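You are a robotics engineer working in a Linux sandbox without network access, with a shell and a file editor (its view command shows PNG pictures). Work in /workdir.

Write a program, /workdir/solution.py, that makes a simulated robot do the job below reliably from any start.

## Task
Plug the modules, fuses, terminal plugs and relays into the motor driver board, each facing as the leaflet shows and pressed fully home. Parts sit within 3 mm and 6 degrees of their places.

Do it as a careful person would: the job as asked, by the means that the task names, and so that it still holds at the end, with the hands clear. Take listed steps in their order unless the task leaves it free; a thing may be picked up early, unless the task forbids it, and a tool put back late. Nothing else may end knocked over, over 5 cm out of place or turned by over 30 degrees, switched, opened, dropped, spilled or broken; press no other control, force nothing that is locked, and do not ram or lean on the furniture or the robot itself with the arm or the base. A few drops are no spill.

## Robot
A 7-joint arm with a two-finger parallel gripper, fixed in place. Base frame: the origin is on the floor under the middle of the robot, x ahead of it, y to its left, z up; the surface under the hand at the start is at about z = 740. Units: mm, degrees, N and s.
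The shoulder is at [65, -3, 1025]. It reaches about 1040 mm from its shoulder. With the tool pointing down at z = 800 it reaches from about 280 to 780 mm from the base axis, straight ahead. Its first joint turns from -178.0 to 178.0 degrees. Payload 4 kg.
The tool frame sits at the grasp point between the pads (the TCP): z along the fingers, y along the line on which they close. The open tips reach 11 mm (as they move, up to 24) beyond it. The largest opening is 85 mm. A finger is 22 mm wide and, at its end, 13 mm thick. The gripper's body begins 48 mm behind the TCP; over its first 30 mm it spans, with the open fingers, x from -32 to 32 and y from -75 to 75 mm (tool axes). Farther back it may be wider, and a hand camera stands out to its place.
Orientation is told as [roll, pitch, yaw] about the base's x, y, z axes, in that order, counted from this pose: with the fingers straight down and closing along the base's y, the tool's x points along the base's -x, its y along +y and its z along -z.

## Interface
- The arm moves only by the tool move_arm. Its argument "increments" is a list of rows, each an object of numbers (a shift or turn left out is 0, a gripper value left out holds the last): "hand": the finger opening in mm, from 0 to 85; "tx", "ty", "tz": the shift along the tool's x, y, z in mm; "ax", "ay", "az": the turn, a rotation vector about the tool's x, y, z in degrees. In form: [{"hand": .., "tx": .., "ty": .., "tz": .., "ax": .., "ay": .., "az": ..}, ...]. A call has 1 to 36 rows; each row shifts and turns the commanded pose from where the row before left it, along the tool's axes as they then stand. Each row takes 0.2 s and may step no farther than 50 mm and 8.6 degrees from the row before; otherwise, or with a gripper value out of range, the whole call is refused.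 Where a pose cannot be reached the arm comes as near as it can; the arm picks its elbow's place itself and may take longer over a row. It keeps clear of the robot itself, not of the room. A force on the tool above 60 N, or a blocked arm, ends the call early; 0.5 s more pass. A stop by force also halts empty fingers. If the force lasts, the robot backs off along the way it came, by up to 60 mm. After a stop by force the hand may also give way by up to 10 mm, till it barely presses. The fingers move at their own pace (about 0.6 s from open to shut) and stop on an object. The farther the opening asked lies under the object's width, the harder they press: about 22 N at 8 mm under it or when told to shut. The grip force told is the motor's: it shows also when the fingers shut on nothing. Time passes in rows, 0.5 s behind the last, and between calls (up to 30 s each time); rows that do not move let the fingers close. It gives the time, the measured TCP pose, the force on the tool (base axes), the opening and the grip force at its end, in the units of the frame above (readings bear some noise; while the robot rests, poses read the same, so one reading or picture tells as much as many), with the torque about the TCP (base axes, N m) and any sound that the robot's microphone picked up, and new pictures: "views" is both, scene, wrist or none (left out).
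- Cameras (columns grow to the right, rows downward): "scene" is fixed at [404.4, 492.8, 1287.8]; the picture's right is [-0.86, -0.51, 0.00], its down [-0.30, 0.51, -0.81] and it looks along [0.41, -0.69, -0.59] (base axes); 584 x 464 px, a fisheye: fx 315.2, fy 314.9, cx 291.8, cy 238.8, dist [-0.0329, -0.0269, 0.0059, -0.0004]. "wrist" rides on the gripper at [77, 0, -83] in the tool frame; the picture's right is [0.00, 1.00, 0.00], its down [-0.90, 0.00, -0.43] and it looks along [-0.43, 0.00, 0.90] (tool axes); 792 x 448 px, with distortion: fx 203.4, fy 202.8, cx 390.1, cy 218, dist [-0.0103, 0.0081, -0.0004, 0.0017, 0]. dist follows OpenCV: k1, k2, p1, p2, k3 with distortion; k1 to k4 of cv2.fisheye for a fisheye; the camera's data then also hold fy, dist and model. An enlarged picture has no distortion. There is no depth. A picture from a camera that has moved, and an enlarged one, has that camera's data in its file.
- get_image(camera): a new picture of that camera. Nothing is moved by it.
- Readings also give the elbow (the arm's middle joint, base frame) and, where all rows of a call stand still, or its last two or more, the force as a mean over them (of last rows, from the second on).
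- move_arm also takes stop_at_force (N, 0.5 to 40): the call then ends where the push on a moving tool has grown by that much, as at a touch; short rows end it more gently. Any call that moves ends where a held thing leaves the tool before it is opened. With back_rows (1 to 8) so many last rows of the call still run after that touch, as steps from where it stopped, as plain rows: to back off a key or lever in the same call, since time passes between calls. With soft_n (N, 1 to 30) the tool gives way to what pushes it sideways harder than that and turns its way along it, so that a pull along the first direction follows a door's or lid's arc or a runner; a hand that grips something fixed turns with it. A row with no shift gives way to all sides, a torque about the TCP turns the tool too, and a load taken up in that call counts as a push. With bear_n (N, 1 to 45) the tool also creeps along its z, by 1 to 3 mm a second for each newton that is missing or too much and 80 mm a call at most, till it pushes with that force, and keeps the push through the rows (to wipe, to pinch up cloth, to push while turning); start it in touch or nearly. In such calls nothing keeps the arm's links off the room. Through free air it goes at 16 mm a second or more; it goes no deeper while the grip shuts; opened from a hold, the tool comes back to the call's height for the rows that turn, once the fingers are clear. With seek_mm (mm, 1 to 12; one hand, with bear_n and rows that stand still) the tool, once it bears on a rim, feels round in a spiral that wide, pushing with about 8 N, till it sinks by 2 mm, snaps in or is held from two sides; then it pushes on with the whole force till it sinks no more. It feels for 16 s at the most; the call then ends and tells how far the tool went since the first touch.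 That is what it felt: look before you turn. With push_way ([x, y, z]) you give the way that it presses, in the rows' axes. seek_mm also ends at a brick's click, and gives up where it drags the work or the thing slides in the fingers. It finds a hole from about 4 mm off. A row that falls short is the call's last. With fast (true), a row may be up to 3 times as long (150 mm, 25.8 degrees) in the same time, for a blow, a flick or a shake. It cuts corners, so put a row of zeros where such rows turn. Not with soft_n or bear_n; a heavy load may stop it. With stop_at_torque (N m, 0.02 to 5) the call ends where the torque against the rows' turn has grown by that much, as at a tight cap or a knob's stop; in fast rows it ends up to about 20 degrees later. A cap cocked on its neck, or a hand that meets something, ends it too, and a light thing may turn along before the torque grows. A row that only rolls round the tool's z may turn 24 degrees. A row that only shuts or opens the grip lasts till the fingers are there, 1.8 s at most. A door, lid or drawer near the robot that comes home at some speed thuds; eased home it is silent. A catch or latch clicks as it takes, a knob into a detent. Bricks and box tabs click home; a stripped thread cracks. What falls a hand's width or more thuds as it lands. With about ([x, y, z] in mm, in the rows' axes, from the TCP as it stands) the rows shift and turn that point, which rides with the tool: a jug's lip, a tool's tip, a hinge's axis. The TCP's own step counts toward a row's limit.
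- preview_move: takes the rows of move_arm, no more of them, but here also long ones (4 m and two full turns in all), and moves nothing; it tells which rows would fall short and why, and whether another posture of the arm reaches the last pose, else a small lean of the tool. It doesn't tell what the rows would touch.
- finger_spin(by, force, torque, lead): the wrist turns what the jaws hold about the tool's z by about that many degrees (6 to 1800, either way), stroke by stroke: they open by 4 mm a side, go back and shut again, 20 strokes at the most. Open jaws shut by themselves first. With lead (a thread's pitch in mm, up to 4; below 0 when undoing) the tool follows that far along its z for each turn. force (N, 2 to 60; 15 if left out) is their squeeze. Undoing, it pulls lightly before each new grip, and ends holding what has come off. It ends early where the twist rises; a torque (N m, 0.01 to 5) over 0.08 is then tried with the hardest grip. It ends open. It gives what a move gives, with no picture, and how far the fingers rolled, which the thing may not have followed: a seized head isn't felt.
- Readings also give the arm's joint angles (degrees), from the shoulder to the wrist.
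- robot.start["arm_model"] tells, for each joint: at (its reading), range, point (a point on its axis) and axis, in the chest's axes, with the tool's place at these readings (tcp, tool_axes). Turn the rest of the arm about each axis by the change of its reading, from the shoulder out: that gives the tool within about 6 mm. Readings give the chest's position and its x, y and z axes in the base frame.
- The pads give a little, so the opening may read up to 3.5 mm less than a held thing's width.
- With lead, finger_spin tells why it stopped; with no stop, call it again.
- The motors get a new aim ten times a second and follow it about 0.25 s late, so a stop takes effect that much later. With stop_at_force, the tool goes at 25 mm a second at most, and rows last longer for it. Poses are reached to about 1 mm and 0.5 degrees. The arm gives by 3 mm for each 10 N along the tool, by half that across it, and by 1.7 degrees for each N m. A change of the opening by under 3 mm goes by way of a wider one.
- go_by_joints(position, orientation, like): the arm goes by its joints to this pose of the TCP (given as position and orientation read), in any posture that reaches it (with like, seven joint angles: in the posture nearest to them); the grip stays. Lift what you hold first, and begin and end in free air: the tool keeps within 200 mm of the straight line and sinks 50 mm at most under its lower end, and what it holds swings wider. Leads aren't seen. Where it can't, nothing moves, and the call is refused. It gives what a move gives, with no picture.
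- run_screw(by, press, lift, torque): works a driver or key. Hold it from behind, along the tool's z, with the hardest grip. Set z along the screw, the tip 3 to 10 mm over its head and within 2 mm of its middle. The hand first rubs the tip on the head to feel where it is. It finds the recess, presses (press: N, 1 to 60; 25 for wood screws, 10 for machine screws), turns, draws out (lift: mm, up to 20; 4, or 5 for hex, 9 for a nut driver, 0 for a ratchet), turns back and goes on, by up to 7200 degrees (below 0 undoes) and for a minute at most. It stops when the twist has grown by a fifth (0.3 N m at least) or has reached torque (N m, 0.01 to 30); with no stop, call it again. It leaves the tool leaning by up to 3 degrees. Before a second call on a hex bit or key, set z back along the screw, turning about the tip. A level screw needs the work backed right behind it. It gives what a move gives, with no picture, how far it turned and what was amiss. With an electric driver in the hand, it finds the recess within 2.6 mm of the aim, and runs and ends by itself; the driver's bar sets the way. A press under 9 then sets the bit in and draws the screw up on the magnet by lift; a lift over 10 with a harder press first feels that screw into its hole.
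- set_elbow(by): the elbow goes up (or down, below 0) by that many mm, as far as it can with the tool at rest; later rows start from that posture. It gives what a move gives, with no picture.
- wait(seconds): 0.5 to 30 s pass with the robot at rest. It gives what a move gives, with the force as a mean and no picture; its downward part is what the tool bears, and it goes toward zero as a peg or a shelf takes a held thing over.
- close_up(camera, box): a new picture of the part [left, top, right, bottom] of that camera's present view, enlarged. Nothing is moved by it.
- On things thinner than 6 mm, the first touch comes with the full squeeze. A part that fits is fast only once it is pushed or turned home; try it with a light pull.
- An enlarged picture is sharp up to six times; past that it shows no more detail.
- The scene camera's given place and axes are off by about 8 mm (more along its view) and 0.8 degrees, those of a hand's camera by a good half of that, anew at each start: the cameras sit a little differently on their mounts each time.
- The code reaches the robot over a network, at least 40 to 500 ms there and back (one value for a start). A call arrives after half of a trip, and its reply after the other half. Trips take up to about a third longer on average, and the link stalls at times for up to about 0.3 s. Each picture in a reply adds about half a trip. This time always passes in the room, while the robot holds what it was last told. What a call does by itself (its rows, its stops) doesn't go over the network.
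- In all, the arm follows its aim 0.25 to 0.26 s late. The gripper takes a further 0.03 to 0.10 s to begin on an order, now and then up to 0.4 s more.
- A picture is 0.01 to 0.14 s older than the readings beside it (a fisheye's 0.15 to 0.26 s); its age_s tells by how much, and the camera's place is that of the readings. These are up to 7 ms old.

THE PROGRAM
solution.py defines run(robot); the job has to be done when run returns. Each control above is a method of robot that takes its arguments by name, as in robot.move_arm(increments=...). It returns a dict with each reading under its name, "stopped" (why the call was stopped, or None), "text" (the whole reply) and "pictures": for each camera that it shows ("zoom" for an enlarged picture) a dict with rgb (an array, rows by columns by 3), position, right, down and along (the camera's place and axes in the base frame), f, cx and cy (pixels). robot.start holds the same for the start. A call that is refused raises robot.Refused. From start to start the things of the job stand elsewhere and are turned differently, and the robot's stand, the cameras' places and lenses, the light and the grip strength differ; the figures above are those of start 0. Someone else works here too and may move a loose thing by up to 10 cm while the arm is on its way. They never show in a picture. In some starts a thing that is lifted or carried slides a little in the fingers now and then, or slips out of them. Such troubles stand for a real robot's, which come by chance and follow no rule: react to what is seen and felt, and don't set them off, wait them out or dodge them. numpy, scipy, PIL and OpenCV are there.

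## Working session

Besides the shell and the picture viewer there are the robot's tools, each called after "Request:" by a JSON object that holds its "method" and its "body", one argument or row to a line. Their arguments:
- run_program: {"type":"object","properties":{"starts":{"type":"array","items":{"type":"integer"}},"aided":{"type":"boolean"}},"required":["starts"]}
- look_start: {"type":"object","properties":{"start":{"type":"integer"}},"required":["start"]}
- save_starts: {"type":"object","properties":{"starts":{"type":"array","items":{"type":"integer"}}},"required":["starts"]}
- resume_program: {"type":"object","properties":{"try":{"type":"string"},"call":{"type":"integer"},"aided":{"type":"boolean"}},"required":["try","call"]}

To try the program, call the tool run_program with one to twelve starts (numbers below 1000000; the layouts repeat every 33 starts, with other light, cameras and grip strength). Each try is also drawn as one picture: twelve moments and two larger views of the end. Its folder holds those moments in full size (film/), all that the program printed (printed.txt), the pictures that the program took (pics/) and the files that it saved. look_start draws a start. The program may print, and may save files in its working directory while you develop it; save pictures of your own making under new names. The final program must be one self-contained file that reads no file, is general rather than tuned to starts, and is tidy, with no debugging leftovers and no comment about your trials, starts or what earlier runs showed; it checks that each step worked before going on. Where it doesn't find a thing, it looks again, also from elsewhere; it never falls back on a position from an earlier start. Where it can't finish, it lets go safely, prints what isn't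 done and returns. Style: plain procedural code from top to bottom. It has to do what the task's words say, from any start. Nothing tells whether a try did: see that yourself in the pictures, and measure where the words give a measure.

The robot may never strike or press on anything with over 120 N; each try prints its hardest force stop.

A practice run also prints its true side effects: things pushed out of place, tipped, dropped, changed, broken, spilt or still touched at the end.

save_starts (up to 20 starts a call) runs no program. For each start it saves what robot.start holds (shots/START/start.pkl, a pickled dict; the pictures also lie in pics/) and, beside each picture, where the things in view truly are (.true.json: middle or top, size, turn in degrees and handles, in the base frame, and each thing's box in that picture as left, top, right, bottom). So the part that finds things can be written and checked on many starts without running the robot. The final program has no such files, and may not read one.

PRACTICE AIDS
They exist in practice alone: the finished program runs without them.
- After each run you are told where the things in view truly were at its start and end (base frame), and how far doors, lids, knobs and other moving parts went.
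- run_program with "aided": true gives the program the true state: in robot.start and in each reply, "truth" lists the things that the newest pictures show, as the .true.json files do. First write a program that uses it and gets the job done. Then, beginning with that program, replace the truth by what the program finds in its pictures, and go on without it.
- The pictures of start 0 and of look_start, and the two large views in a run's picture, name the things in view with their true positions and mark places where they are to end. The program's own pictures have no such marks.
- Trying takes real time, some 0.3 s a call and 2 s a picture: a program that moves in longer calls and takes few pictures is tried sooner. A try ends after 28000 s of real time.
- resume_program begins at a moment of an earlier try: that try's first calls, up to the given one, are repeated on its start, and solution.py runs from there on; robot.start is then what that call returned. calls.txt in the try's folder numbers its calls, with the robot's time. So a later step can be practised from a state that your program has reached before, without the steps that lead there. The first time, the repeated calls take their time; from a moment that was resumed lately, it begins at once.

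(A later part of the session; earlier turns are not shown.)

```bash
cd /workdir; cut -c1-210 runs/013_start0/log.txt | head -150
```

```text
  43.3    calibrate -> [0.99 1.   1.   1.   1.   1.  ] board [614.6   74.31 752.95]
  58.6      note -> heard None stopped stopped in row 8: the force on the tool changed by as much as was asked; the commanded pose now lies on the row's line, as far along as the tool got F [0.5, -0.9, 0.8] ope
  60.0    calibrate -> [0.99 1.   1.   1.   1.   1.  ] board [614.55  74.33 753.56]
  60.0  set_up -> table 739.96 leaflet [782.51 171.24 739.35]
  60.0    inspect [461. -82. 749.]
  66.6      search_pose -> processor module [462.4 -83.  754.6] tilt 1 yaw 151 v[14, 15] agree 0.48 match 1.72 lead 137 merit 1598
  66.6      search_pose -> display module [460.7 -82.2 748.5] tilt 0 yaw -29 v[14, 15] agree 0.78 match 1.63 lead 250 merit 2289
  66.6      search_pose -> grey fuse [473.9 -90.5 756.4] tilt 82 yaw 153 v[14, 15] agree 0.32 match 2.33 lead 13 merit 750
  66.6    inspect [451.   5. 749.]
  77.8      search_pose -> brown fuse [455.1   5.  741.7] tilt 86 yaw 94 v[16, 17] agree 0.73 match 2.57 lead 309 merit 836
  77.8      search_pose -> relay [450.6  10.4 752.4] tilt 39 yaw 10 v[16, 17] agree 0.12 match -1.93 lead 82 merit -1636
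  77.8    inspect [570. -77. 749.]
  86.4      search_pose -> processor module [577.9 -85.8 759. ] tilt 59 yaw -13 v[18, 19] agree 0.22 match -0.19 lead 24 merit -52
  86.4      search_pose -> wide plug [568.8 -76.2 754. ] tilt 0 yaw -158 v[18, 19] agree 0.83 match 1.64 lead 137 merit 926
  86.4      search_pose -> narrow plug [568.1 -76.4 750.9] tilt 40 yaw -67 v[18, 19] agree 0.35 match 1.92 lead 1 merit 558
  86.4    inspect [697. -99. 749.]
  98.7      search_pose -> stepper driver [698.4 -95.9 749.8] tilt 99 yaw 90 v[20, 21] agree 0.79 match 2.12 lead 126 merit 891
  98.7    inspect [ 710. -226.  749.]
 106.2      search_pose -> display module [ 708.2 -235.7  761. ] tilt 95 yaw -111 v[22, 23] agree 0.16 match -0.98 lead 41 merit -372
 106.2      search_pose -> wide plug [ 714.6 -223.   750. ] tilt 0 yaw 177 v[22, 23] agree 0.83 match 2.73 lead 241 merit 1409
 106.2      search_pose -> narrow plug [ 713.3 -223.5  753.2] tilt 106 yaw 82 v[22, 23] agree 0.34 match 2.68 lead 12 merit 859
 106.2    inspect [ 780. -306.  749.]
 117.2      search_pose -> brown fuse [ 774.  -305.   779.2] tilt 103 yaw 147 v[24, 25] agree 0.41 match 1.95 lead 111 merit 636
 117.2      search_pose -> relay [ 774.6 -301.7  760.5] tilt 1 yaw 145 v[24, 25] agree 0.68 match 2.74 lead 1057 merit 3274
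 117.2    inspect [441. 103. 749.]
 127.9      search_pose -> stepper driver [441.  102.4 751. ] tilt 0 yaw -149 v[26, 27] agree 0.69 match 2.24 lead 300 merit 1046
 127.9    inspect [409. 153. 749.]
 135.0      search_pose -> brown fuse [416.1 159.2 770. ] tilt 128 yaw -74 v[28, 29] agree 0.24 match 2.43 lead 45 merit 739
 135.0      search_pose -> relay [408.  156.1 760.6] tilt 0 yaw -77 v[28, 29] agree 0.67 match 2.48 lead 747 merit 3761
 135.0    inspect [467. 239. 749.]
 144.7      search_pose -> processor module [476.9 242.9 753.2] tilt 49 yaw -148 v[30, 31] agree 0.16 match -0.32 lead 55 merit -106
 144.7      search_pose -> display module [478.9 240.4 765.6] tilt 116 yaw -16 v[30, 31] agree 0.19 match -1.29 lead 55 merit -510
 144.7      search_pose -> grey fuse [467.6 240.1 741.4] tilt 85 yaw 35 v[30, 31] agree 0.74 match 2.59 lead 218 merit 872
 144.7    inspect [535. 282. 749.]
 156.7      search_pose -> wide plug [535.1 282.2 750.5] tilt 89 yaw 142 v[32, 33] agree 0.84 match 2.56 lead 304 merit 1530
 156.7      search_pose -> narrow plug [533.1 283.1 749. ] tilt 90 yaw -144 v[32, 33] agree 0.32 match 2.49 lead 16 merit 842
 156.7    inspect [669. 365. 749.]
 165.6      search_pose -> red fuse [672.7 366.8 745.5] tilt 86 yaw 179 v[34, 35] agree 0.77 match 2.56 lead 114 merit 839
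 165.6    inspect [726. 256. 749.]
 173.0      search_pose -> processor module [726.9 255.6 746.9] tilt 0 yaw -156 v[36, 37] agree 0.94 match 2.53 lead 486 merit 2556
 173.0      search_pose -> display module [726.4 251.7 745.3] tilt 92 yaw -156 v[36, 37] agree 0.47 match 0.20 lead 47 merit 420
 173.0      search_pose -> grey fuse [714.4 251.7 747.8] tilt 77 yaw 27 v[36, 37] agree 0.38 match 2.36 lead 21 merit 768
 173.0    inspect [743. 451. 749.]
 189.8      search_pose -> stepper driver [743.3 450.1 751. ] tilt 0 yaw 33 v[38, 39] agree 0.85 match 2.64 lead 287 merit 1197
 189.8    inspect [703. 473. 749.]
 197.7      search_pose -> wide plug [705.5 467.6 750.1] tilt 90 yaw -7 v[40, 41] agree 0.23 match 0.67 lead 5 merit 241
 197.7      search_pose -> narrow plug [702.1 471.1 750.1] tilt 0 yaw 20 v[40, 41] agree 0.84 match 2.52 lead 155 merit 668
 197.7    inspect [625. 506. 749.]
 208.1      search_pose -> brown fuse [617.2 502.5 762. ] tilt 105 yaw 15 v[42, 43] agree 0.12 match 2.26 lead 0 merit 729
 208.1      search_pose -> relay [622.1 498.3 760.9] tilt 0 yaw 155 v[42, 43] agree 0.66 match 2.66 lead 990 merit 3655
 208.1  follow_up -> missing {}
 208.1  fit_part === PROCESSOR
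 208.1    plan_grip -> #1 processor module [726.9 255.6 746.9] tilt 0 yaw -156 cost 3.4  w18 o27 lean 7/8 tw 0
 219.1      still_there -> True v44 agree 0.86 r[-0.   0.  -0.1] t[0.5 0.1 0. ]
 228.5      edge_to -> err [ 0.5  -0.15 -0.78] Fz 0.6
 233.0      measure_grip -> v45 agree 0.74 r[ 0.1 -0.3  0. ] t[0.1 0.7 0.2] open 17.8 f 21 
 237.2      measure_grip -> v46 agree 0.81 r[ 0.  -0.1 -0.1] t[ 0.3 -0.2  0.1] open 17.8 f 22 
 243.4      edge_to -> err [-0.11 -0.36 -0.29] Fz 0.6
 245.9      push -> False snap False off [ 0.5  0.1 -5.6] | 5.9:8(2,1) 5.6:10(1,-1)
 248.4      measure_grip -> v47 agree 0.83 r[-0.1  0.1 -0. ] t[ 0.1 -0.5  0.3] open 17.8 f 21 
 254.3      edge_to -> err [-0.44 -0.    0.58] Fz 0.2
 257.0      push -> False snap False off [ 0.9 -0.3 -5.7] | 6.3:6(-5,-0) 5.8:9(-8,0)
 259.6      measure_grip -> v48 agree 0.75 r[-0.1  0.4  0. ] t[ 0.2 -0.1  0.4] open 17.8 f 21 
 262.6      edge_to -> err [-0.05  0.08  0.08] Fz 0.5
 266.4      push -> False snap False off [-0.3  1.2 -6.1] | 5.9:6(-4,-0) 5.4:8(-3,-1) 6.0:12(-2,-2)
 267.9        note -> heard None stopped stopped in row 5: the held thing left the tool; the commanded pose is now the measured one F [0.2, 0.0, -0.4] open 7.3
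 268.9      measure_grip SETBACK it slipped out of the fingers
 268.9    plug_in SETBACK it slipped out of the fingers
 268.9    get_free 
 270.1    inspect [612.  18. 781.]
 275.5    inspect -> nothing
 275.5    search_for ('processor module', array([611.68,  18.33, 781.01]))
 278.0        inspect [606.  18. 749.]
 283.9          search_pose -> processor module [610.   18.8 765.5] tilt 9 yaw -89 v[52, 53] agree 0.82 match 2.21 lead 678 merit 2009
 283.9          search_pose -> display module [610.3  19.6 759.1] tilt 6 yaw -90 v[52, 53] agree 0.32 match -0.36 lead 69 merit -191
 283.9          search_pose -> grey fuse [610.5   5.8 764.2] tilt 87 yaw -90 v[52, 53] agree 0.35 match 2.18 lead 15 merit 699
 283.9          search_pose -> red fuse [610.   27.1 768.9] tilt 90 yaw -2 v[52, 53] agree 0.36 match 0.20 lead 12 merit 104
 283.9      follow_up -> missing {}
 283.9    plan_grip -> #2 processor module [610.   18.8 765.5] tilt 9 yaw -89 cost 2.9  w18 o27 lean 9/0 tw 0
 301.1      still_there -> True v54 agree 0.95 r[-0.  -0.3  0. ] t[0.2 0.3 0.1]
 310.3      edge_to -> err [ 0.04 -0.64  0.33] Fz -0.1
 314.4      measure_grip -> v55 agree 0.80 r[-0.  -0.2 -0. ] t[-0.  -0.4 -0.2] open 17.9 f 22 
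 316.9      measure_grip -> v56 agree 0.84 r[ 0.  -0.4 -0. ] t[-0.1 -0.1 -0.5] open 17.9 f 21 
 322.1      edge_to -> err [ 0.22  0.08 -0.01] Fz 1.5
 329.5          note -> heard snap stopped None F [0.9, -0.5, 14.2] open 17.9
 329.5      push -> True snap True off [-0.   0.  -0.2] | 5.7:5(2,-1) 5.3:7(2,-0) 4.9:8(1,0) 3.9:12(0,-1) 3.1:16(-1,1) 0.2:14(1,-0)
 335.4    seen_height -> v57 0.3
 335.4  fit_part === DISPLAY
 335.4    plan_grip -> #3 display module [460.7 -82.2 748.5] tilt 0 yaw -29 cost 1.8  w19 o28 lean 0/0 tw 0
 342.3      still_there -> True v58 agree 0.95 r[-0.   0.2  0.1] t[-0.3  0.1 -0. ]
 351.7      edge_to -> err [ 0.34 -0.07  0.09] Fz 0.7
 355.8      measure_grip -> v59 agree 0.88 r[ 0.1 -0.3  0. ] t[-0.4  0.6 -0.3] open 18.8 f 22 
 360.0      measure_grip -> v60 agree 0.80 r[-0.   0.1 -0.1] t[ 0.2  0.2 -0.2] open 18.8 f 22 
 363.9      edge_to -> err [-0.19 -0.03 -0.1 ] Fz 0.1
 370.1          note -> heard snap stopped None F [-1.1, 0.2, 8.5] open 18.8
 370.1      push -> True snap True off [-0.1  0.1  0.3] | 5.0:2(2,-1) 4.2:4(1,-2) 3.6:6(-1,-1) 2.5:10(-3,-0) -0.3:8(-1,0)
 374.8    seen_height -> v61 -0.0
 374.8  fit_part === DRIVER 1
 374.8    plan_grip -> #4 stepper driver [698.4 -95.9 749.8] tilt 99 yaw 90 cost 8.7  w10 o28 lean 61/38 tw 12
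 386.6      still_there -> True v62 agree 0.80 r[0.  0.3 0.3] t[-0.1 -0.2  0.4]
 393.2      edge_to -> err [0.22 0.09 0.1 ] Fz 0.6
 397.6      measure_grip -> v63 agree 0.52 r[ 0.  0. -0.] t[-0.   0.3  0. ] open 9.6 f 22 
 403.2      measure_grip -> v64 agree 0.68 r[-0.1  0.5  0.1] t[ 1.4 -0.3  1.6] open 9.6 f 22 SLID
 407.5      edge_to -> err [-0.08  0.11 -0.09] Fz -0.4
 412.5          note -> heard snap stopped None F [0.0, 0.7, 7.9] open 9.6
 412.5      push -> True snap True off [ 0.3  0.6 -0.9] | 5.9:4(-1,-0) 5.5:6(1,-0) 3.9:9(0,-1) 0.5:8(0,1)
 417.1    seen_height -> v65 0.1
 417.1  fit_part === DRIVER 2
 417.1    plan_grip -> #5 stepper driver [441.  102.4 751. ] tilt 0 yaw -149 cost 2.4  w12 o20 lean 0/0 tw 0
 425.3      still_there -> True v66 agree 0.91 r[-0.1  0.2 -0. ] t[-0.2 -0.4  0. ]
 430.3        note -> heard None stopped stopped in row 5: the force on the tool changed by as much as was asked; the commanded pose now lies on the row's line, as far along as the tool got F [0.1, 0.0, -0.3] o
 435.1      edge_to -> err [ 0.76 -0.06  0.63] Fz 7.7
 439.3      measure_grip -> v67 agree 0.89 r[0.1 0.1 0.1] t[ 0.   0.8 -0. ] open 11.7 f 22 
 443.5      measure_grip -> v68 agree 0.94 r[ 0.2 -0.1  0.2] t[-0.6  1.1 -0.3] open 11.7 f 22 
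 447.2      edge_to -> err [0.02 0.04 0.14] Fz 0.6
 452.3          note -> heard snap stopped None F [-0.2, -0.2, 8.2] open 11.7
 452.3      push -> True snap True off [ 0.2 -0.  -0.8] | 5.5:4(0,-0) 4.6:8(-2,-0) 3.6:11(-3,-1) 0.8:8(-0,-0)
 456.9    seen_height -> v69 0.2
 456.9  fit_part === DRIVER 3
 456.9    plan_grip -> #6 stepper driver [743.3 450.1 751. ] tilt 0 yaw 33 cost 3.3  w10 o18 lean 23/23 tw 0
 461.8      still_there -> True v70 agree 0.96 r[-0.1  0.1 -0.2] t[-0.4  0.1  0. ]
 471.4      edge_to -> err [-0.31 -0.04 -0.35] Fz -0.3
 475.7      measure_grip -> v71 agree 0.81 r[0. 0. 0.] t[0.2 0.  0.2] open 9.6 f 21 
 481.8      measure_grip -> v72 agree 0.84 r[ 0.  -0.2 -0. ] t[ 1.1 -0.   0.9] open 9.6 f 22 
 489.3      edge_to -> err [ 0.24 -0.45 -0.07] Fz -0.4
 494.3          note -> heard snap stopped None F [0.4, 1.2, 7.9] open 9.6
 494.3      push -> True snap True off [ 0.2 -0.2 -0.5] | 5.1:5(2,-1) 4.7:6(1,-0) 3.2:10(1,-0) 0.5:8(0,1)
 499.1    seen_height -> v73 2.2
 501.2    seen_height -> v75 3.2
 501.2    press_home stepper driver
 518.6      push -> True snap False off [-0.2 -0.4  0.8] | 5.9:1(-0,-1) 3.3:-0(0,-0) 0.9:0(1,0) 0.6:2(0,0) 0.3:8(0,-2) -0.1:13(-2,-0) -0.4:14(-3,0) -0.4:17(-3,-1) -0.5:20(-3,0) -0.6:24(-4,-0) -0.7:28(-5,-1) -0.
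 521.7    seen_height -> v77 -0.4
 521.7  fit_part === FUSE 2 A
 521.7    plan_grip -> #7 grey fuse [467.6 240.1 741.4] tilt 85 yaw 35 cost 10.8  w19 o28 lean 55/30 tw 0
 533.6      still_there -> True v78 agree 0.78 r[-0.2 -0.5 -0. ] t[-0.  -0.   0.4]
 543.1      edge_to -> err [ 0.83 -0.46  0.79] Fz 0.7
 547.2      measure_grip -> v79 agree 0.93 r[ 0.1  0.3 -0.1] t[-0.6 -0.7 -0.3] open 18.4 f 19 
 558.0      measure_grip -> v80 agree 0.86 r[ 0.1  0.3 -0. ] t[ 0.3 -0.6  0.4] open 18.4 f 19 
 564.5          note -> heard None stopped stopped in row 2: the held thing left the tool; the commanded pose is now the measured one F [-1.0, 0.0, 0.2] open 9.3
 564.5      edge_to -> err [-0.93 -0.23 -0.37] Fz 0.2
 577.9      push -> True snap False off [3.6 0.1 4.6] | 2.9:-0(0,-1) 0.5:1(-1,-1) -1.5:0(-0,-1) -4.4:-0(0,0) -4.9:2(0,-1) -5.0:5(-0,1) -5.1:10(-4,-0) -5.2:16(-7,1) -5.3:19(-5,1) -5.4:19(-5,0) -5.8:25(-7,1)
 578.8      measure_grip SETBACK it slipped out of the fingers
 578.8    plug_in SETBACK it slipped out of the fingers
 578.8    get_free 
 580.8    inspect [669. -41. 762.]
 588.7    inspect -> nothing
 588.7    search_for ('grey fuse', array([668.86, -41.14, 761.66]))
 590.8        inspect [739.  -8. 749.]
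 596.4          search_pose -> processor module [744.4  -6.1 755. ] tilt 65 yaw 5 v[84, 85] agree 0.20 match -0.04 lead 55 merit 31
 596.4          search_pose -> display module [747.4  -7.3 758.1] tilt 76 yaw 19 v[84, 85] agree 0.13 match -0.78 lead 98 merit -327
```

```bash
cd /workdir; ls; wc -l src/*.py; cat dev/build.sh; cat dev/trace.py; cat src/00*.py src/10_models.py
```

```text
__pycache__
dev
m.png
m2.png
m3.png
pics
runs
shots
solution.py
src
start0
  228 src/10_models.py
  271 src/20_geometry.py
  433 src/30_vision.py
  187 src/40_motion.py
  434 src/50_find.py
  202 src/60_plan.py
  313 src/70_work.py
 2068 total
#!/bin/bash
# usage: build.sh [extra files]  -> solution.py
cd /workdir; cat src/*.py "$@" > solution.py; python3 -m py_compile solution.py && echo built $(wc -l < solution.py)


import pickle, time, traceback, functools
np.set_printoptions(precision=2,suppress=True,linewidth=200)
DEV=SimpleNamespace(n=0,depth=0,last=None,calls=0,pics=0)
def LOG(*a):
    with open('log.txt','a') as f: print('%6.1f'%job.reading['time'],'  '*DEV.depth,*a,file=f)
def savev(name,view):
    v=SimpleNamespace(**{k:x for k,x in vars(view).items() if k not in('backdrop','blockers','rgb')}); v.rgb=view.rgb.round().clip(0,255).astype(np.uint8)
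    pickle.dump(v,open(name+'.pkl','wb'))
def dump(name):
    pickle.dump({k:v for k,v in vars(job).items() if k not in('robot','reading','random')}|{'reading':{k:v for k,v in job.reading.items() if k!='pictures'}},open(name+'.pkl','wb'))
def dd(a,b,pivot=np.zeros(3)):
    d=difference(np.eye(4),inverse(a)@b); return 'r%s t%s'%(np.degrees(d[:3]).round(1),d[3:].round(1))
def desc(p): return '%s %s tilt %.0f yaw %.0f'%(p.name,middle_of(p).round(1),np.degrees(np.arccos(np.clip(p.pose[2,2],-1,1))),np.degrees(np.arctan2(p.pose[1,0],p.pose[0,0])))
def wrap(name,before=None,after=None):
    f=globals()[name]
    def g(*a,**k):
        if before: 
            t=before(*a,**k)
            if t is not None: LOG(name,t)
        DEV.depth+=1
        try: r=f(*a,**k)
        except Setback as e:
            DEV.depth-=1; LOG(name,'SETBACK',e); raise
        DEV.depth-=1
        if after:
            t=after(r,*a,**k)
            if t is not None: LOG(name,'->',t)
        return r
    globals()[name]=g
def _look(r,*a,**k):
    DEV.n+=1; r.n=DEV.n; savev('v%03d'%DEV.n,r); DEV.last=r
wrap('look',None,_look)
def _note(r,reply):
    if reply.get('heard') or (reply.get('stopped') and 'touch' not in str(reply.get('stopped'))): return 'heard %s stopped %s F %s open %s'%(reply.get('heard'),reply.get('stopped'),reply['ft_force'],reply['opening'])
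wrap('note',None,_note)
def _fe(r,name,pose,views,reaches=None,prior=None):
    DEV.fe=r
wrap('fit_edges',None,_fe)
wrap('calibrate',None,lambda r,*a:'%s board %s'%(r,job.board[:3,3]))
wrap('set_up',None,lambda r:dump('job') or 'table %.2f leaflet %s'%(job.table,job.leaflet[:3,3]))
wrap('search_pose',None,lambda r,n,v,p,s:'%s v%s agree %.2f match %.2f lead %.0f merit %.0f'%(desc(r),[x.n for x in v],r.agreement,r.match,r.lead,r.merit))
wrap('inspect',lambda p:p.round(),lambda r,p:None if r else 'nothing')
wrap('follow_up',None,lambda r,*a:'missing %s'%dict(missing()))
wrap('search_for',lambda *a:a)
wrap('fit_part',lambda s:'=== %s'%s[0],lambda r,s:None if r else 'FAILED')
def _plan(b,p,seat):
    DEV.calls+=1; dump('plan%02d'%DEV.calls)
    if b is None: return '#%d NONE '%DEV.calls+desc(p)
    return '#%d %s cost %.1f %s w%.0f o%.0f lean %.0f/%.0f tw %.0f'%(DEV.calls,desc(p),b.cost,'' if b.direct else 'ASIDE',b.width,b.opening,lean_of(b.tool),lean_of(b.grasp),apart(b.tool,p.pose@b.grasp)[1])
wrap('plan_grip',None,_plan)
wrap('still_there',None,lambda r,p:'%s v%d agree %.2f %s'%(r,DEV.n,DEV.fe[1],dd(p.pose,DEV.fe[0])))
wrap('edge_to',None,lambda r,g,*a:'err %s Fz %.1f'%((job.tool[:3,3]-g[:3,3]).round(2),job.reading['ft_force'][2]))
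def _mg0(p): DEV.g=p.first_grip
def _mg(r,p):
    m=KINDS[p.name].middle; d=difference(DEV.g,p.grip,m); return 'v%d agree %.2f r%s t%s open %.1f f %.0f %s'%(DEV.n,r,np.degrees(d[:3]).round(1),d[3:].round(1),job.reading['opening'],job.reading['finger_force'],'' if p.first_grip is DEV.g else 'SLID')
wrap('measure_grip',_mg0,_mg)
def _push0(home,start,limit): DEV.home=home; DEV.steps=[]
def _follow(r,poses,*a,**k):
    if getattr(DEV,'steps',None) is not None: DEV.steps.append('%.1f:%.0f(%.0f,%.0f)'%(job.tool[2,3]-DEV.home[2,3],job.reading['ft_force'][2],*job.reading['ft_force'][:2]))
def _push(r,home,*a):
    s=' '.join(DEV.steps); DEV.steps=None; return '%s snap %s off %s | %s'%(r,job.snapped,(inverse(home)@job.tool)[:3,3].round(1),s)
wrap('follow',None,_follow); wrap('push',_push0,_push)
wrap('travel'); wrap('pick'); wrap('plug_in',None,lambda r,*a:None if r else 'FALSE'); wrap('put_aside',None,lambda r,p,s:desc(p))
wrap('seen_height',None,lambda r,p:'v%d %s'%(DEV.n,r if r is None else round(r,1))); wrap('press_home',lambda p:p.name); wrap('get_free',lambda:'')
_run=run
def run(robot):
    t0=time.process_time()
    try: _run(robot)
    except Exception: LOG(traceback.format_exc()); print('CRASH')
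    LOG('END cpu %.0f pics %d'%(time.process_time()-t0,DEV.n)); dump('end')
"""Plug the modules, fuses, terminal plugs and relays into the motor driver board.

The hand camera surveys the table and is calibrated on the board's print. Each part is then
located by fitting a box model to close views, gripped (and set down and gripped anew if it
lies awkwardly), measured in the fingers, felt into its socket, pressed home and inspected.
Units are mm, degrees and N. A pose is a 4 x 4 matrix in the robot's base frame.
"""
import itertools
from collections import Counter
from functools import lru_cache
from types import SimpleNamespace

import cv2
import numpy as np
from scipy.optimize import least_squares
from scipy.spatial import ConvexHull
from scipy.spatial.transform import Rotation

job = SimpleNamespace()  # the robot, its last readings and what is known of the table

# ---------------------------------------------------------------------------------------------
# What the things look like
# ---------------------------------------------------------------------------------------------

# Colours relative to the table top, in log units: mean (brightness, red - green, blue - green),
# spread of these three, and how the last two follow the brightness.
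COLOURS = {
    "table": (-0.08, 0.00, 0.00, 0.22, 0.020, 0.025, -0.04, 0.04),
    "tray": (-0.78, -0.09, 0.19, 0.22, 0.025, 0.030, -0.02, 0.04),
    "socket": (-1.00, -0.08, 0.17, 0.33, 0.040, 0.040, 0.00, 0.05),
    "board": (-0.85, -0.69, -0.13, 0.28, 0.170, 0.060, 0.64, 0.26),
    "plate": (-0.15, -0.09, 0.16, 0.32, 0.035, 0.030, 0.01, 0.08),
    "black": (-1.28, -0.04, 0.11, 0.33, 0.045, 0.075, -0.04, 0.10),
    "white": (0.27, -0.06, 0.12, 0.23, 0.025, 0.030, -0.04, 0.07),
    "orange": (-0.60, 0.43, -0.68, 0.35, 0.075, 0.230, -0.10, 0.28),
    "brown": (-0.44, 0.28, -0.40, 0.32, 0.065, 0.140, -0.10, 0.24),
    "red": (-0.61, 0.98, 0.07, 0.33, 0.250, 0.060, -0.44, 0.15),
    "grey": (-0.22, -0.08, 0.18, 0.32, 0.025, 0.030, -0.04, 0.07),
    "purple": (-1.00, 0.50, 1.00, 0.45, 0.170, 0.250, -0.14, -0.16),
    "green": (-0.64, -0.70, -0.34, 0.36, 0.140, 0.070, -0.05, 0.14),
    "gold": (-0.95, 0.14, -0.37, 0.45, 0.090, 0.250, -0.07, 0.04),
    "steel": (-0.10, -0.06, 0.12, 0.45, 0.055, 0.055, -0.04, 0.08),
}
COLOUR = {name: index for index, name in enumerate(COLOURS)}
ANY_COLOUR = len(COLOURS)


def box(x, y, length, width, low, high):
    """The lowest and the highest corner of a box that is centred on (x, y)."""
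    return [[x - length / 2, y - width / 2, low], [x + length / 2, y + width / 2, high]]


def corners(boxes):
    picks = np.array(list(itertools.product((0, 1), repeat=3)))
    return boxes[..., picks, np.arange(3)]


def model(pieces):
    """A model from (box, colour, edge radius) pieces; a radius of None marks unreliable edges."""
    boxes = np.array([piece[0] for piece in pieces], float)
    return SimpleNamespace(
        boxes=boxes,
        colours=np.array([COLOUR[piece[1]] for piece in pieces]),
        radii=np.array([np.nan if piece[2] is None else piece[2] for piece in pieces]),
        middle=(boxes[:, 0].min(0) + boxes[:, 1].max(0)) / 2)


def part_kind(sign, socket, grips, others, pieces, symmetric=False, press=None):
    """A kind of part. Its origin is where it meets the socket's top, its axes are the board's.

    Its sign is a colour and about how much of it shows from afar. The fingers may close on the
    `grips` boxes; with the `others` they make up its solid shape. `press` is the opening with
    which the fingertips press it home and the height at which they meet it.
    """
    kind = model(pieces)
    (kind.colour, kind.area), kind.socket, kind.symmetric = sign, socket, symmetric
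    kind.grips = np.array(grips, float)
    kind.solid = np.array(grips + others, float)
    kind.hull = corners(kind.solid).reshape(-1, 3)
    kind.pin_length = -kind.solid[:, 0, 2].min()
    kind.press = press or (0, kind.solid[:, 1, 2].max())
    return kind


def headers(count, spacing, height):
    """The solid pin rows and the visible pieces of a module's two pin headers."""
    rows = [box(0, y, count * 2.54 - 1.9, 0.64, -6, 0) for y in (-spacing, spacing)]
    pieces = [(box(0, y, count * 2.54, 2.5, 0, height), "black", 0) for y in (-spacing, spacing)]
    pieces += [(box((i - (count - 1) / 2) * 2.54, y, 0.64, 0.64, -6, 0), "gold", None)
               for y in (-spacing, spacing) for i in range(count)]
    return rows, pieces


def processor():
    rows, pieces = headers(15, 7.62, 2.4)
    pieces += [(box(0, 0, 45, 18, 2.4, 3.8), "white", 0),
               (box(19, 0, 8.9, 7.7, 3.8, 7.75), "grey", 0.4),
               (box(-17.5, 0, 5.6, 7.2, 3.8, 6.4), "black", 0.3),
               (box(-8, 0, 3.3, 5.7, 3.8, 5.9), "red", 0.3),
               (box(3, 0, 7.5, 2.5, 3.8, 4.8), "black", None),
               (box(3, 0, 2.5, 7.5, 3.8, 4.8), "black", None),
               (box(3, 0, 5, 5, 3.8, 4.8), "black", None)]
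    return part_kind(("white", 730), "processor", [box(0, 0, 45, 18, 0, 4)],
                     rows + [box(19, 0, 7, 7.7, 4, 7.8), box(-13, 0, 14, 7, 4, 6.3)], pieces,
                     press=(10, 3.8))


def display():
    rows, pieces = headers(6, 7.62, 3)
    body = box(0, 0, 49.9, 18.9, 3, 11.5)
    pieces.append((body, "black", 0))
    for x in (-18.6, -6.87, 4.87, 16.6):
        pieces += [(box(x, y, 5, 1.3, 11.5, 11.55), "white", 0) for y in (-6.6, 0, 6.6)]
        pieces += [(box(x + dx, y, 1.3, 5, 11.5, 11.55), "white", 0)
                   for dx in (-3.3, 3.3) for y in (-3.3, 3.3)]
        pieces.append((box(x + 5.55, -6.7, 1.6, 1.6, 11.5, 11.55), "white", None))
    return part_kind(("black", 600), "display", [body], rows + [box(0, 0, 15.2, 17.7, 0, 3)], pieces)


def driver():
    rows, pieces = headers(8, 6.35, 2.4)
    heat_sink = box(2.5, 0, 11.5, 9.5, 4, 16.3)
    pieces += [(box(0, 0, 20.3, 15.35, 2.4, 4), "purple", 0), (heat_sink, "purple", 0),
               (box(-7, 0, 3.3, 3.3, 4, 5.4), "white", None)]
    return part_kind(("purple", 330), "driver", [heat_sink, box(0, 0, 20.3, 15.35, 0, 4)], rows,
                     pieces)


def fuse(colour):
    pieces = [(box(0, 0, 18.35, 3.85, 0, 10.2), colour, 0.4),
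              (box(0, 0, 18.95, 5.1, 10.2, 12.3), colour, 0.4)]
    pieces += [(box(x, 0, 5.1, 0.8, -6.4, 0), "steel", 0) for x in (-4.65, 4.65)]
    return part_kind((colour, 265), "fuse", [box(0, 0, 18.7, 4, 0, 12.3)],
                     [box(0, 0, 18.7, 5.1, 10.2, 12.3), box(0, 0, 14.4, 0.8, -6.5, 0)],
                     pieces, symmetric=True)


def plug(ways, socket):
    body = box(0, -2.05, ways * 5.06, 13.9, 0, 11.95)
    shank = box(0, 0, ways * 5.08 - 0.85, 6.55, -8, 0)
    pieces = [(body, "green", 0.7), (shank, "green", 0.2)]
    for x in (np.arange(ways) - (ways - 1) / 2) * 5.08:
        pieces += [(box(x, -9, 3.2, 0.2, 3, 8), "black", 0),
                   (box(x, -0.8, 2.5, 2.5, 11.95, 12.2), "steel", None)]
    return part_kind(("green", 113 * ways), socket, [body], [shank], pieces)


def relay():
    pieces = [(box(0, 0, 21.35, 27.75, 3.55, 34.9), "orange", 0.9),
              (box(0, 0, 21.25, 27.7, 0, 3.55), "black", 0),
              (box(0, 9, 18.1, 6.8, 34.9, 34.92), "white", 0)]
    pieces += [(box(x, y, 3.9, 0.8, -7, 0), "steel", 0)
               for x, y in ((-5.6, -8), (0, -8), (5.6, -8), (-2.8, 8), (2.8, 8))]
    return part_kind(("orange", 800), "relay", [box(0, 0, 21.5, 27.8, 0, 35)],
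                     [box(0, -8, 15, 0.8, -7, 0), box(0, 8, 9.5, 0.8, -7, 0)], pieces)


KINDS = {
    "processor module": processor(), "display module": display(), "stepper driver": driver(),
    "grey fuse": fuse("grey"), "brown fuse": fuse("brown"), "red fuse": fuse("red"),
    "wide plug": plug(4, "wide"), "narrow plug": plug(2, "narrow"), "relay": relay(),
}

# The board's frame: origin in the middle of its top face, x along its print, y towards the relays.
# The places are in the order of the leaflet's steps.
PLACES = [
    ("PROCESSOR", "processor module", 55, -4), ("DISPLAY", "display module", 55, 56),
    ("DRIVER 1", "stepper driver", -105, -4), ("DRIVER 2", "stepper driver", -55, -4),
    ("DRIVER 3", "stepper driver", -5, -4),
    ("FUSE 2 A", "grey fuse", 115, 56), ("FUSE 5 A", "brown fuse", 115, -4),
    ("FUSE 10 A", "red fuse", 115, -58),
    ("MOTOR 1", "wide plug", -105, -58), ("MOTOR 2", "wide plug", -55, -58),
    ("MOTOR 3", "wide plug", -5, -58), ("12 V IN", "narrow plug", 55, -58),
    ("RELAY 1", "relay", -105, 56), ("RELAY 2", "relay", -55, 56), ("RELAY 3", "relay", -5, 56),
]
# Length, width and height of each socket, then length and width of the outline printed round it.
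SOCKETS = {
    "processor": (42.55, 20.5, 8.5, 46.14, 24.14), "display": (20, 20.5, 8.5, 23.7, 24.13),
    "driver": (24.5, 18, 8.5, 28.16, 21.8), "fuse": (22, 8, 11, 25.56, 11.73),
    "wide": (24.5, 11.5, 11, 28.12, 15.3), "narrow": (14.5, 11.5, 11, 18.1, 15.3),
    "relay": (24, 30, 12, 27.67, 33.9),
}
# The empty holders on the two trays beside the board.
HOLDERS = [
    ("relay", -315, 55), ("driver", -270, 55), ("processor", -210, 55), ("driver", -315, 0),
    ("fuse", -270, 0), ("relay", -225, 0), ("fuse", -315, -55), ("wide", -270, -55),
    ("narrow", -225, -55), ("display", 235, 55), ("relay", 310, 55), ("driver", 220, 0),
    ("wide", 310, 0), ("wide", 220, -55), ("fuse", 285, -55),
]
BOARD_HEIGHT = 13.6
TABLE_GUESS = 740.0
TALLEST_PART = 45  # over the table; the hand travels above this, in case a part has been moved


def fixture():
    """The board on its base plate with the trays beside it, lowest pieces first."""
    low, deck = -BOARD_HEIGHT, 4 - BOARD_HEIGHT
    pieces = [(box(-270, 0, 190, 170, low, deck), "tray", None),
              (box(265, 0, 160, 170, low, deck), "tray", None),
              (box(0, 0, 310, 192, low, deck), "plate", None),
              (box(0, 0, 280, 180, -1.6, 0), "board", None)]
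    pieces += [(box(x, y, 7, 7, deck, deck + 0.5), "steel", None)
               for x in (-358.5, -181, 191, 338.5) for y in (-79, 79)]
    pieces += [(box(x, y, *SOCKETS[socket][:2], deck, deck + 10.2), "socket", None)
               for socket, x, y in HOLDERS]
    pieces += [(box(x, 22, 7, 7, 0, 6.5), "steel", None) for x in (-130, -80, -30)]
    for _, name, x, y in PLACES:
        length, width, height = SOCKETS[KINDS[name].socket][:3]
        colour = "green" if KINDS[name].colour == "green" else "socket"
        pieces.append((box(x, y, length, width, 0, height), colour, None))
    return model(pieces)


FIXTURE = fixture()

# The leaflet's frame: origin in the middle of its foot edge, y to its back.
LEAFLET_WIDTH, LEAFLET_LENGTH, LEAFLET_LEAN, LEAFLET_DEPTH = 420, 297, 27, 193

# The hand, in tool axes; the fingers come on top of these boxes.
FINGER_WIDTH, FINGER_THICKNESS, FINGER_LENGTH = 22, 13, 38
HAND = np.array([
    box(0, 0, 16, 150, -92, -30), box(0, 0, 64, 150, -78, -48), box(0, 0, 80, 80, -340, -78),
    box(-41, 0, 28, 38, -120, -82), box(63, 0, 50, 34, -120, -80), box(93, 0, 10, 34, -112, -90),
    box(60, 0, 44, 90, -160, -130)], float)

# The arm: upper arm, forearm and wrist-to-TCP lengths, and joint limits less a margin.
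UPPER_ARM, FOREARM, WRIST = 420.8, 314.4, 309.5
JOINT_LIMITS = np.array([170, 120, 170, 141, 168, 113, 166])cat: 'src/00*.py': No such file or directory
```

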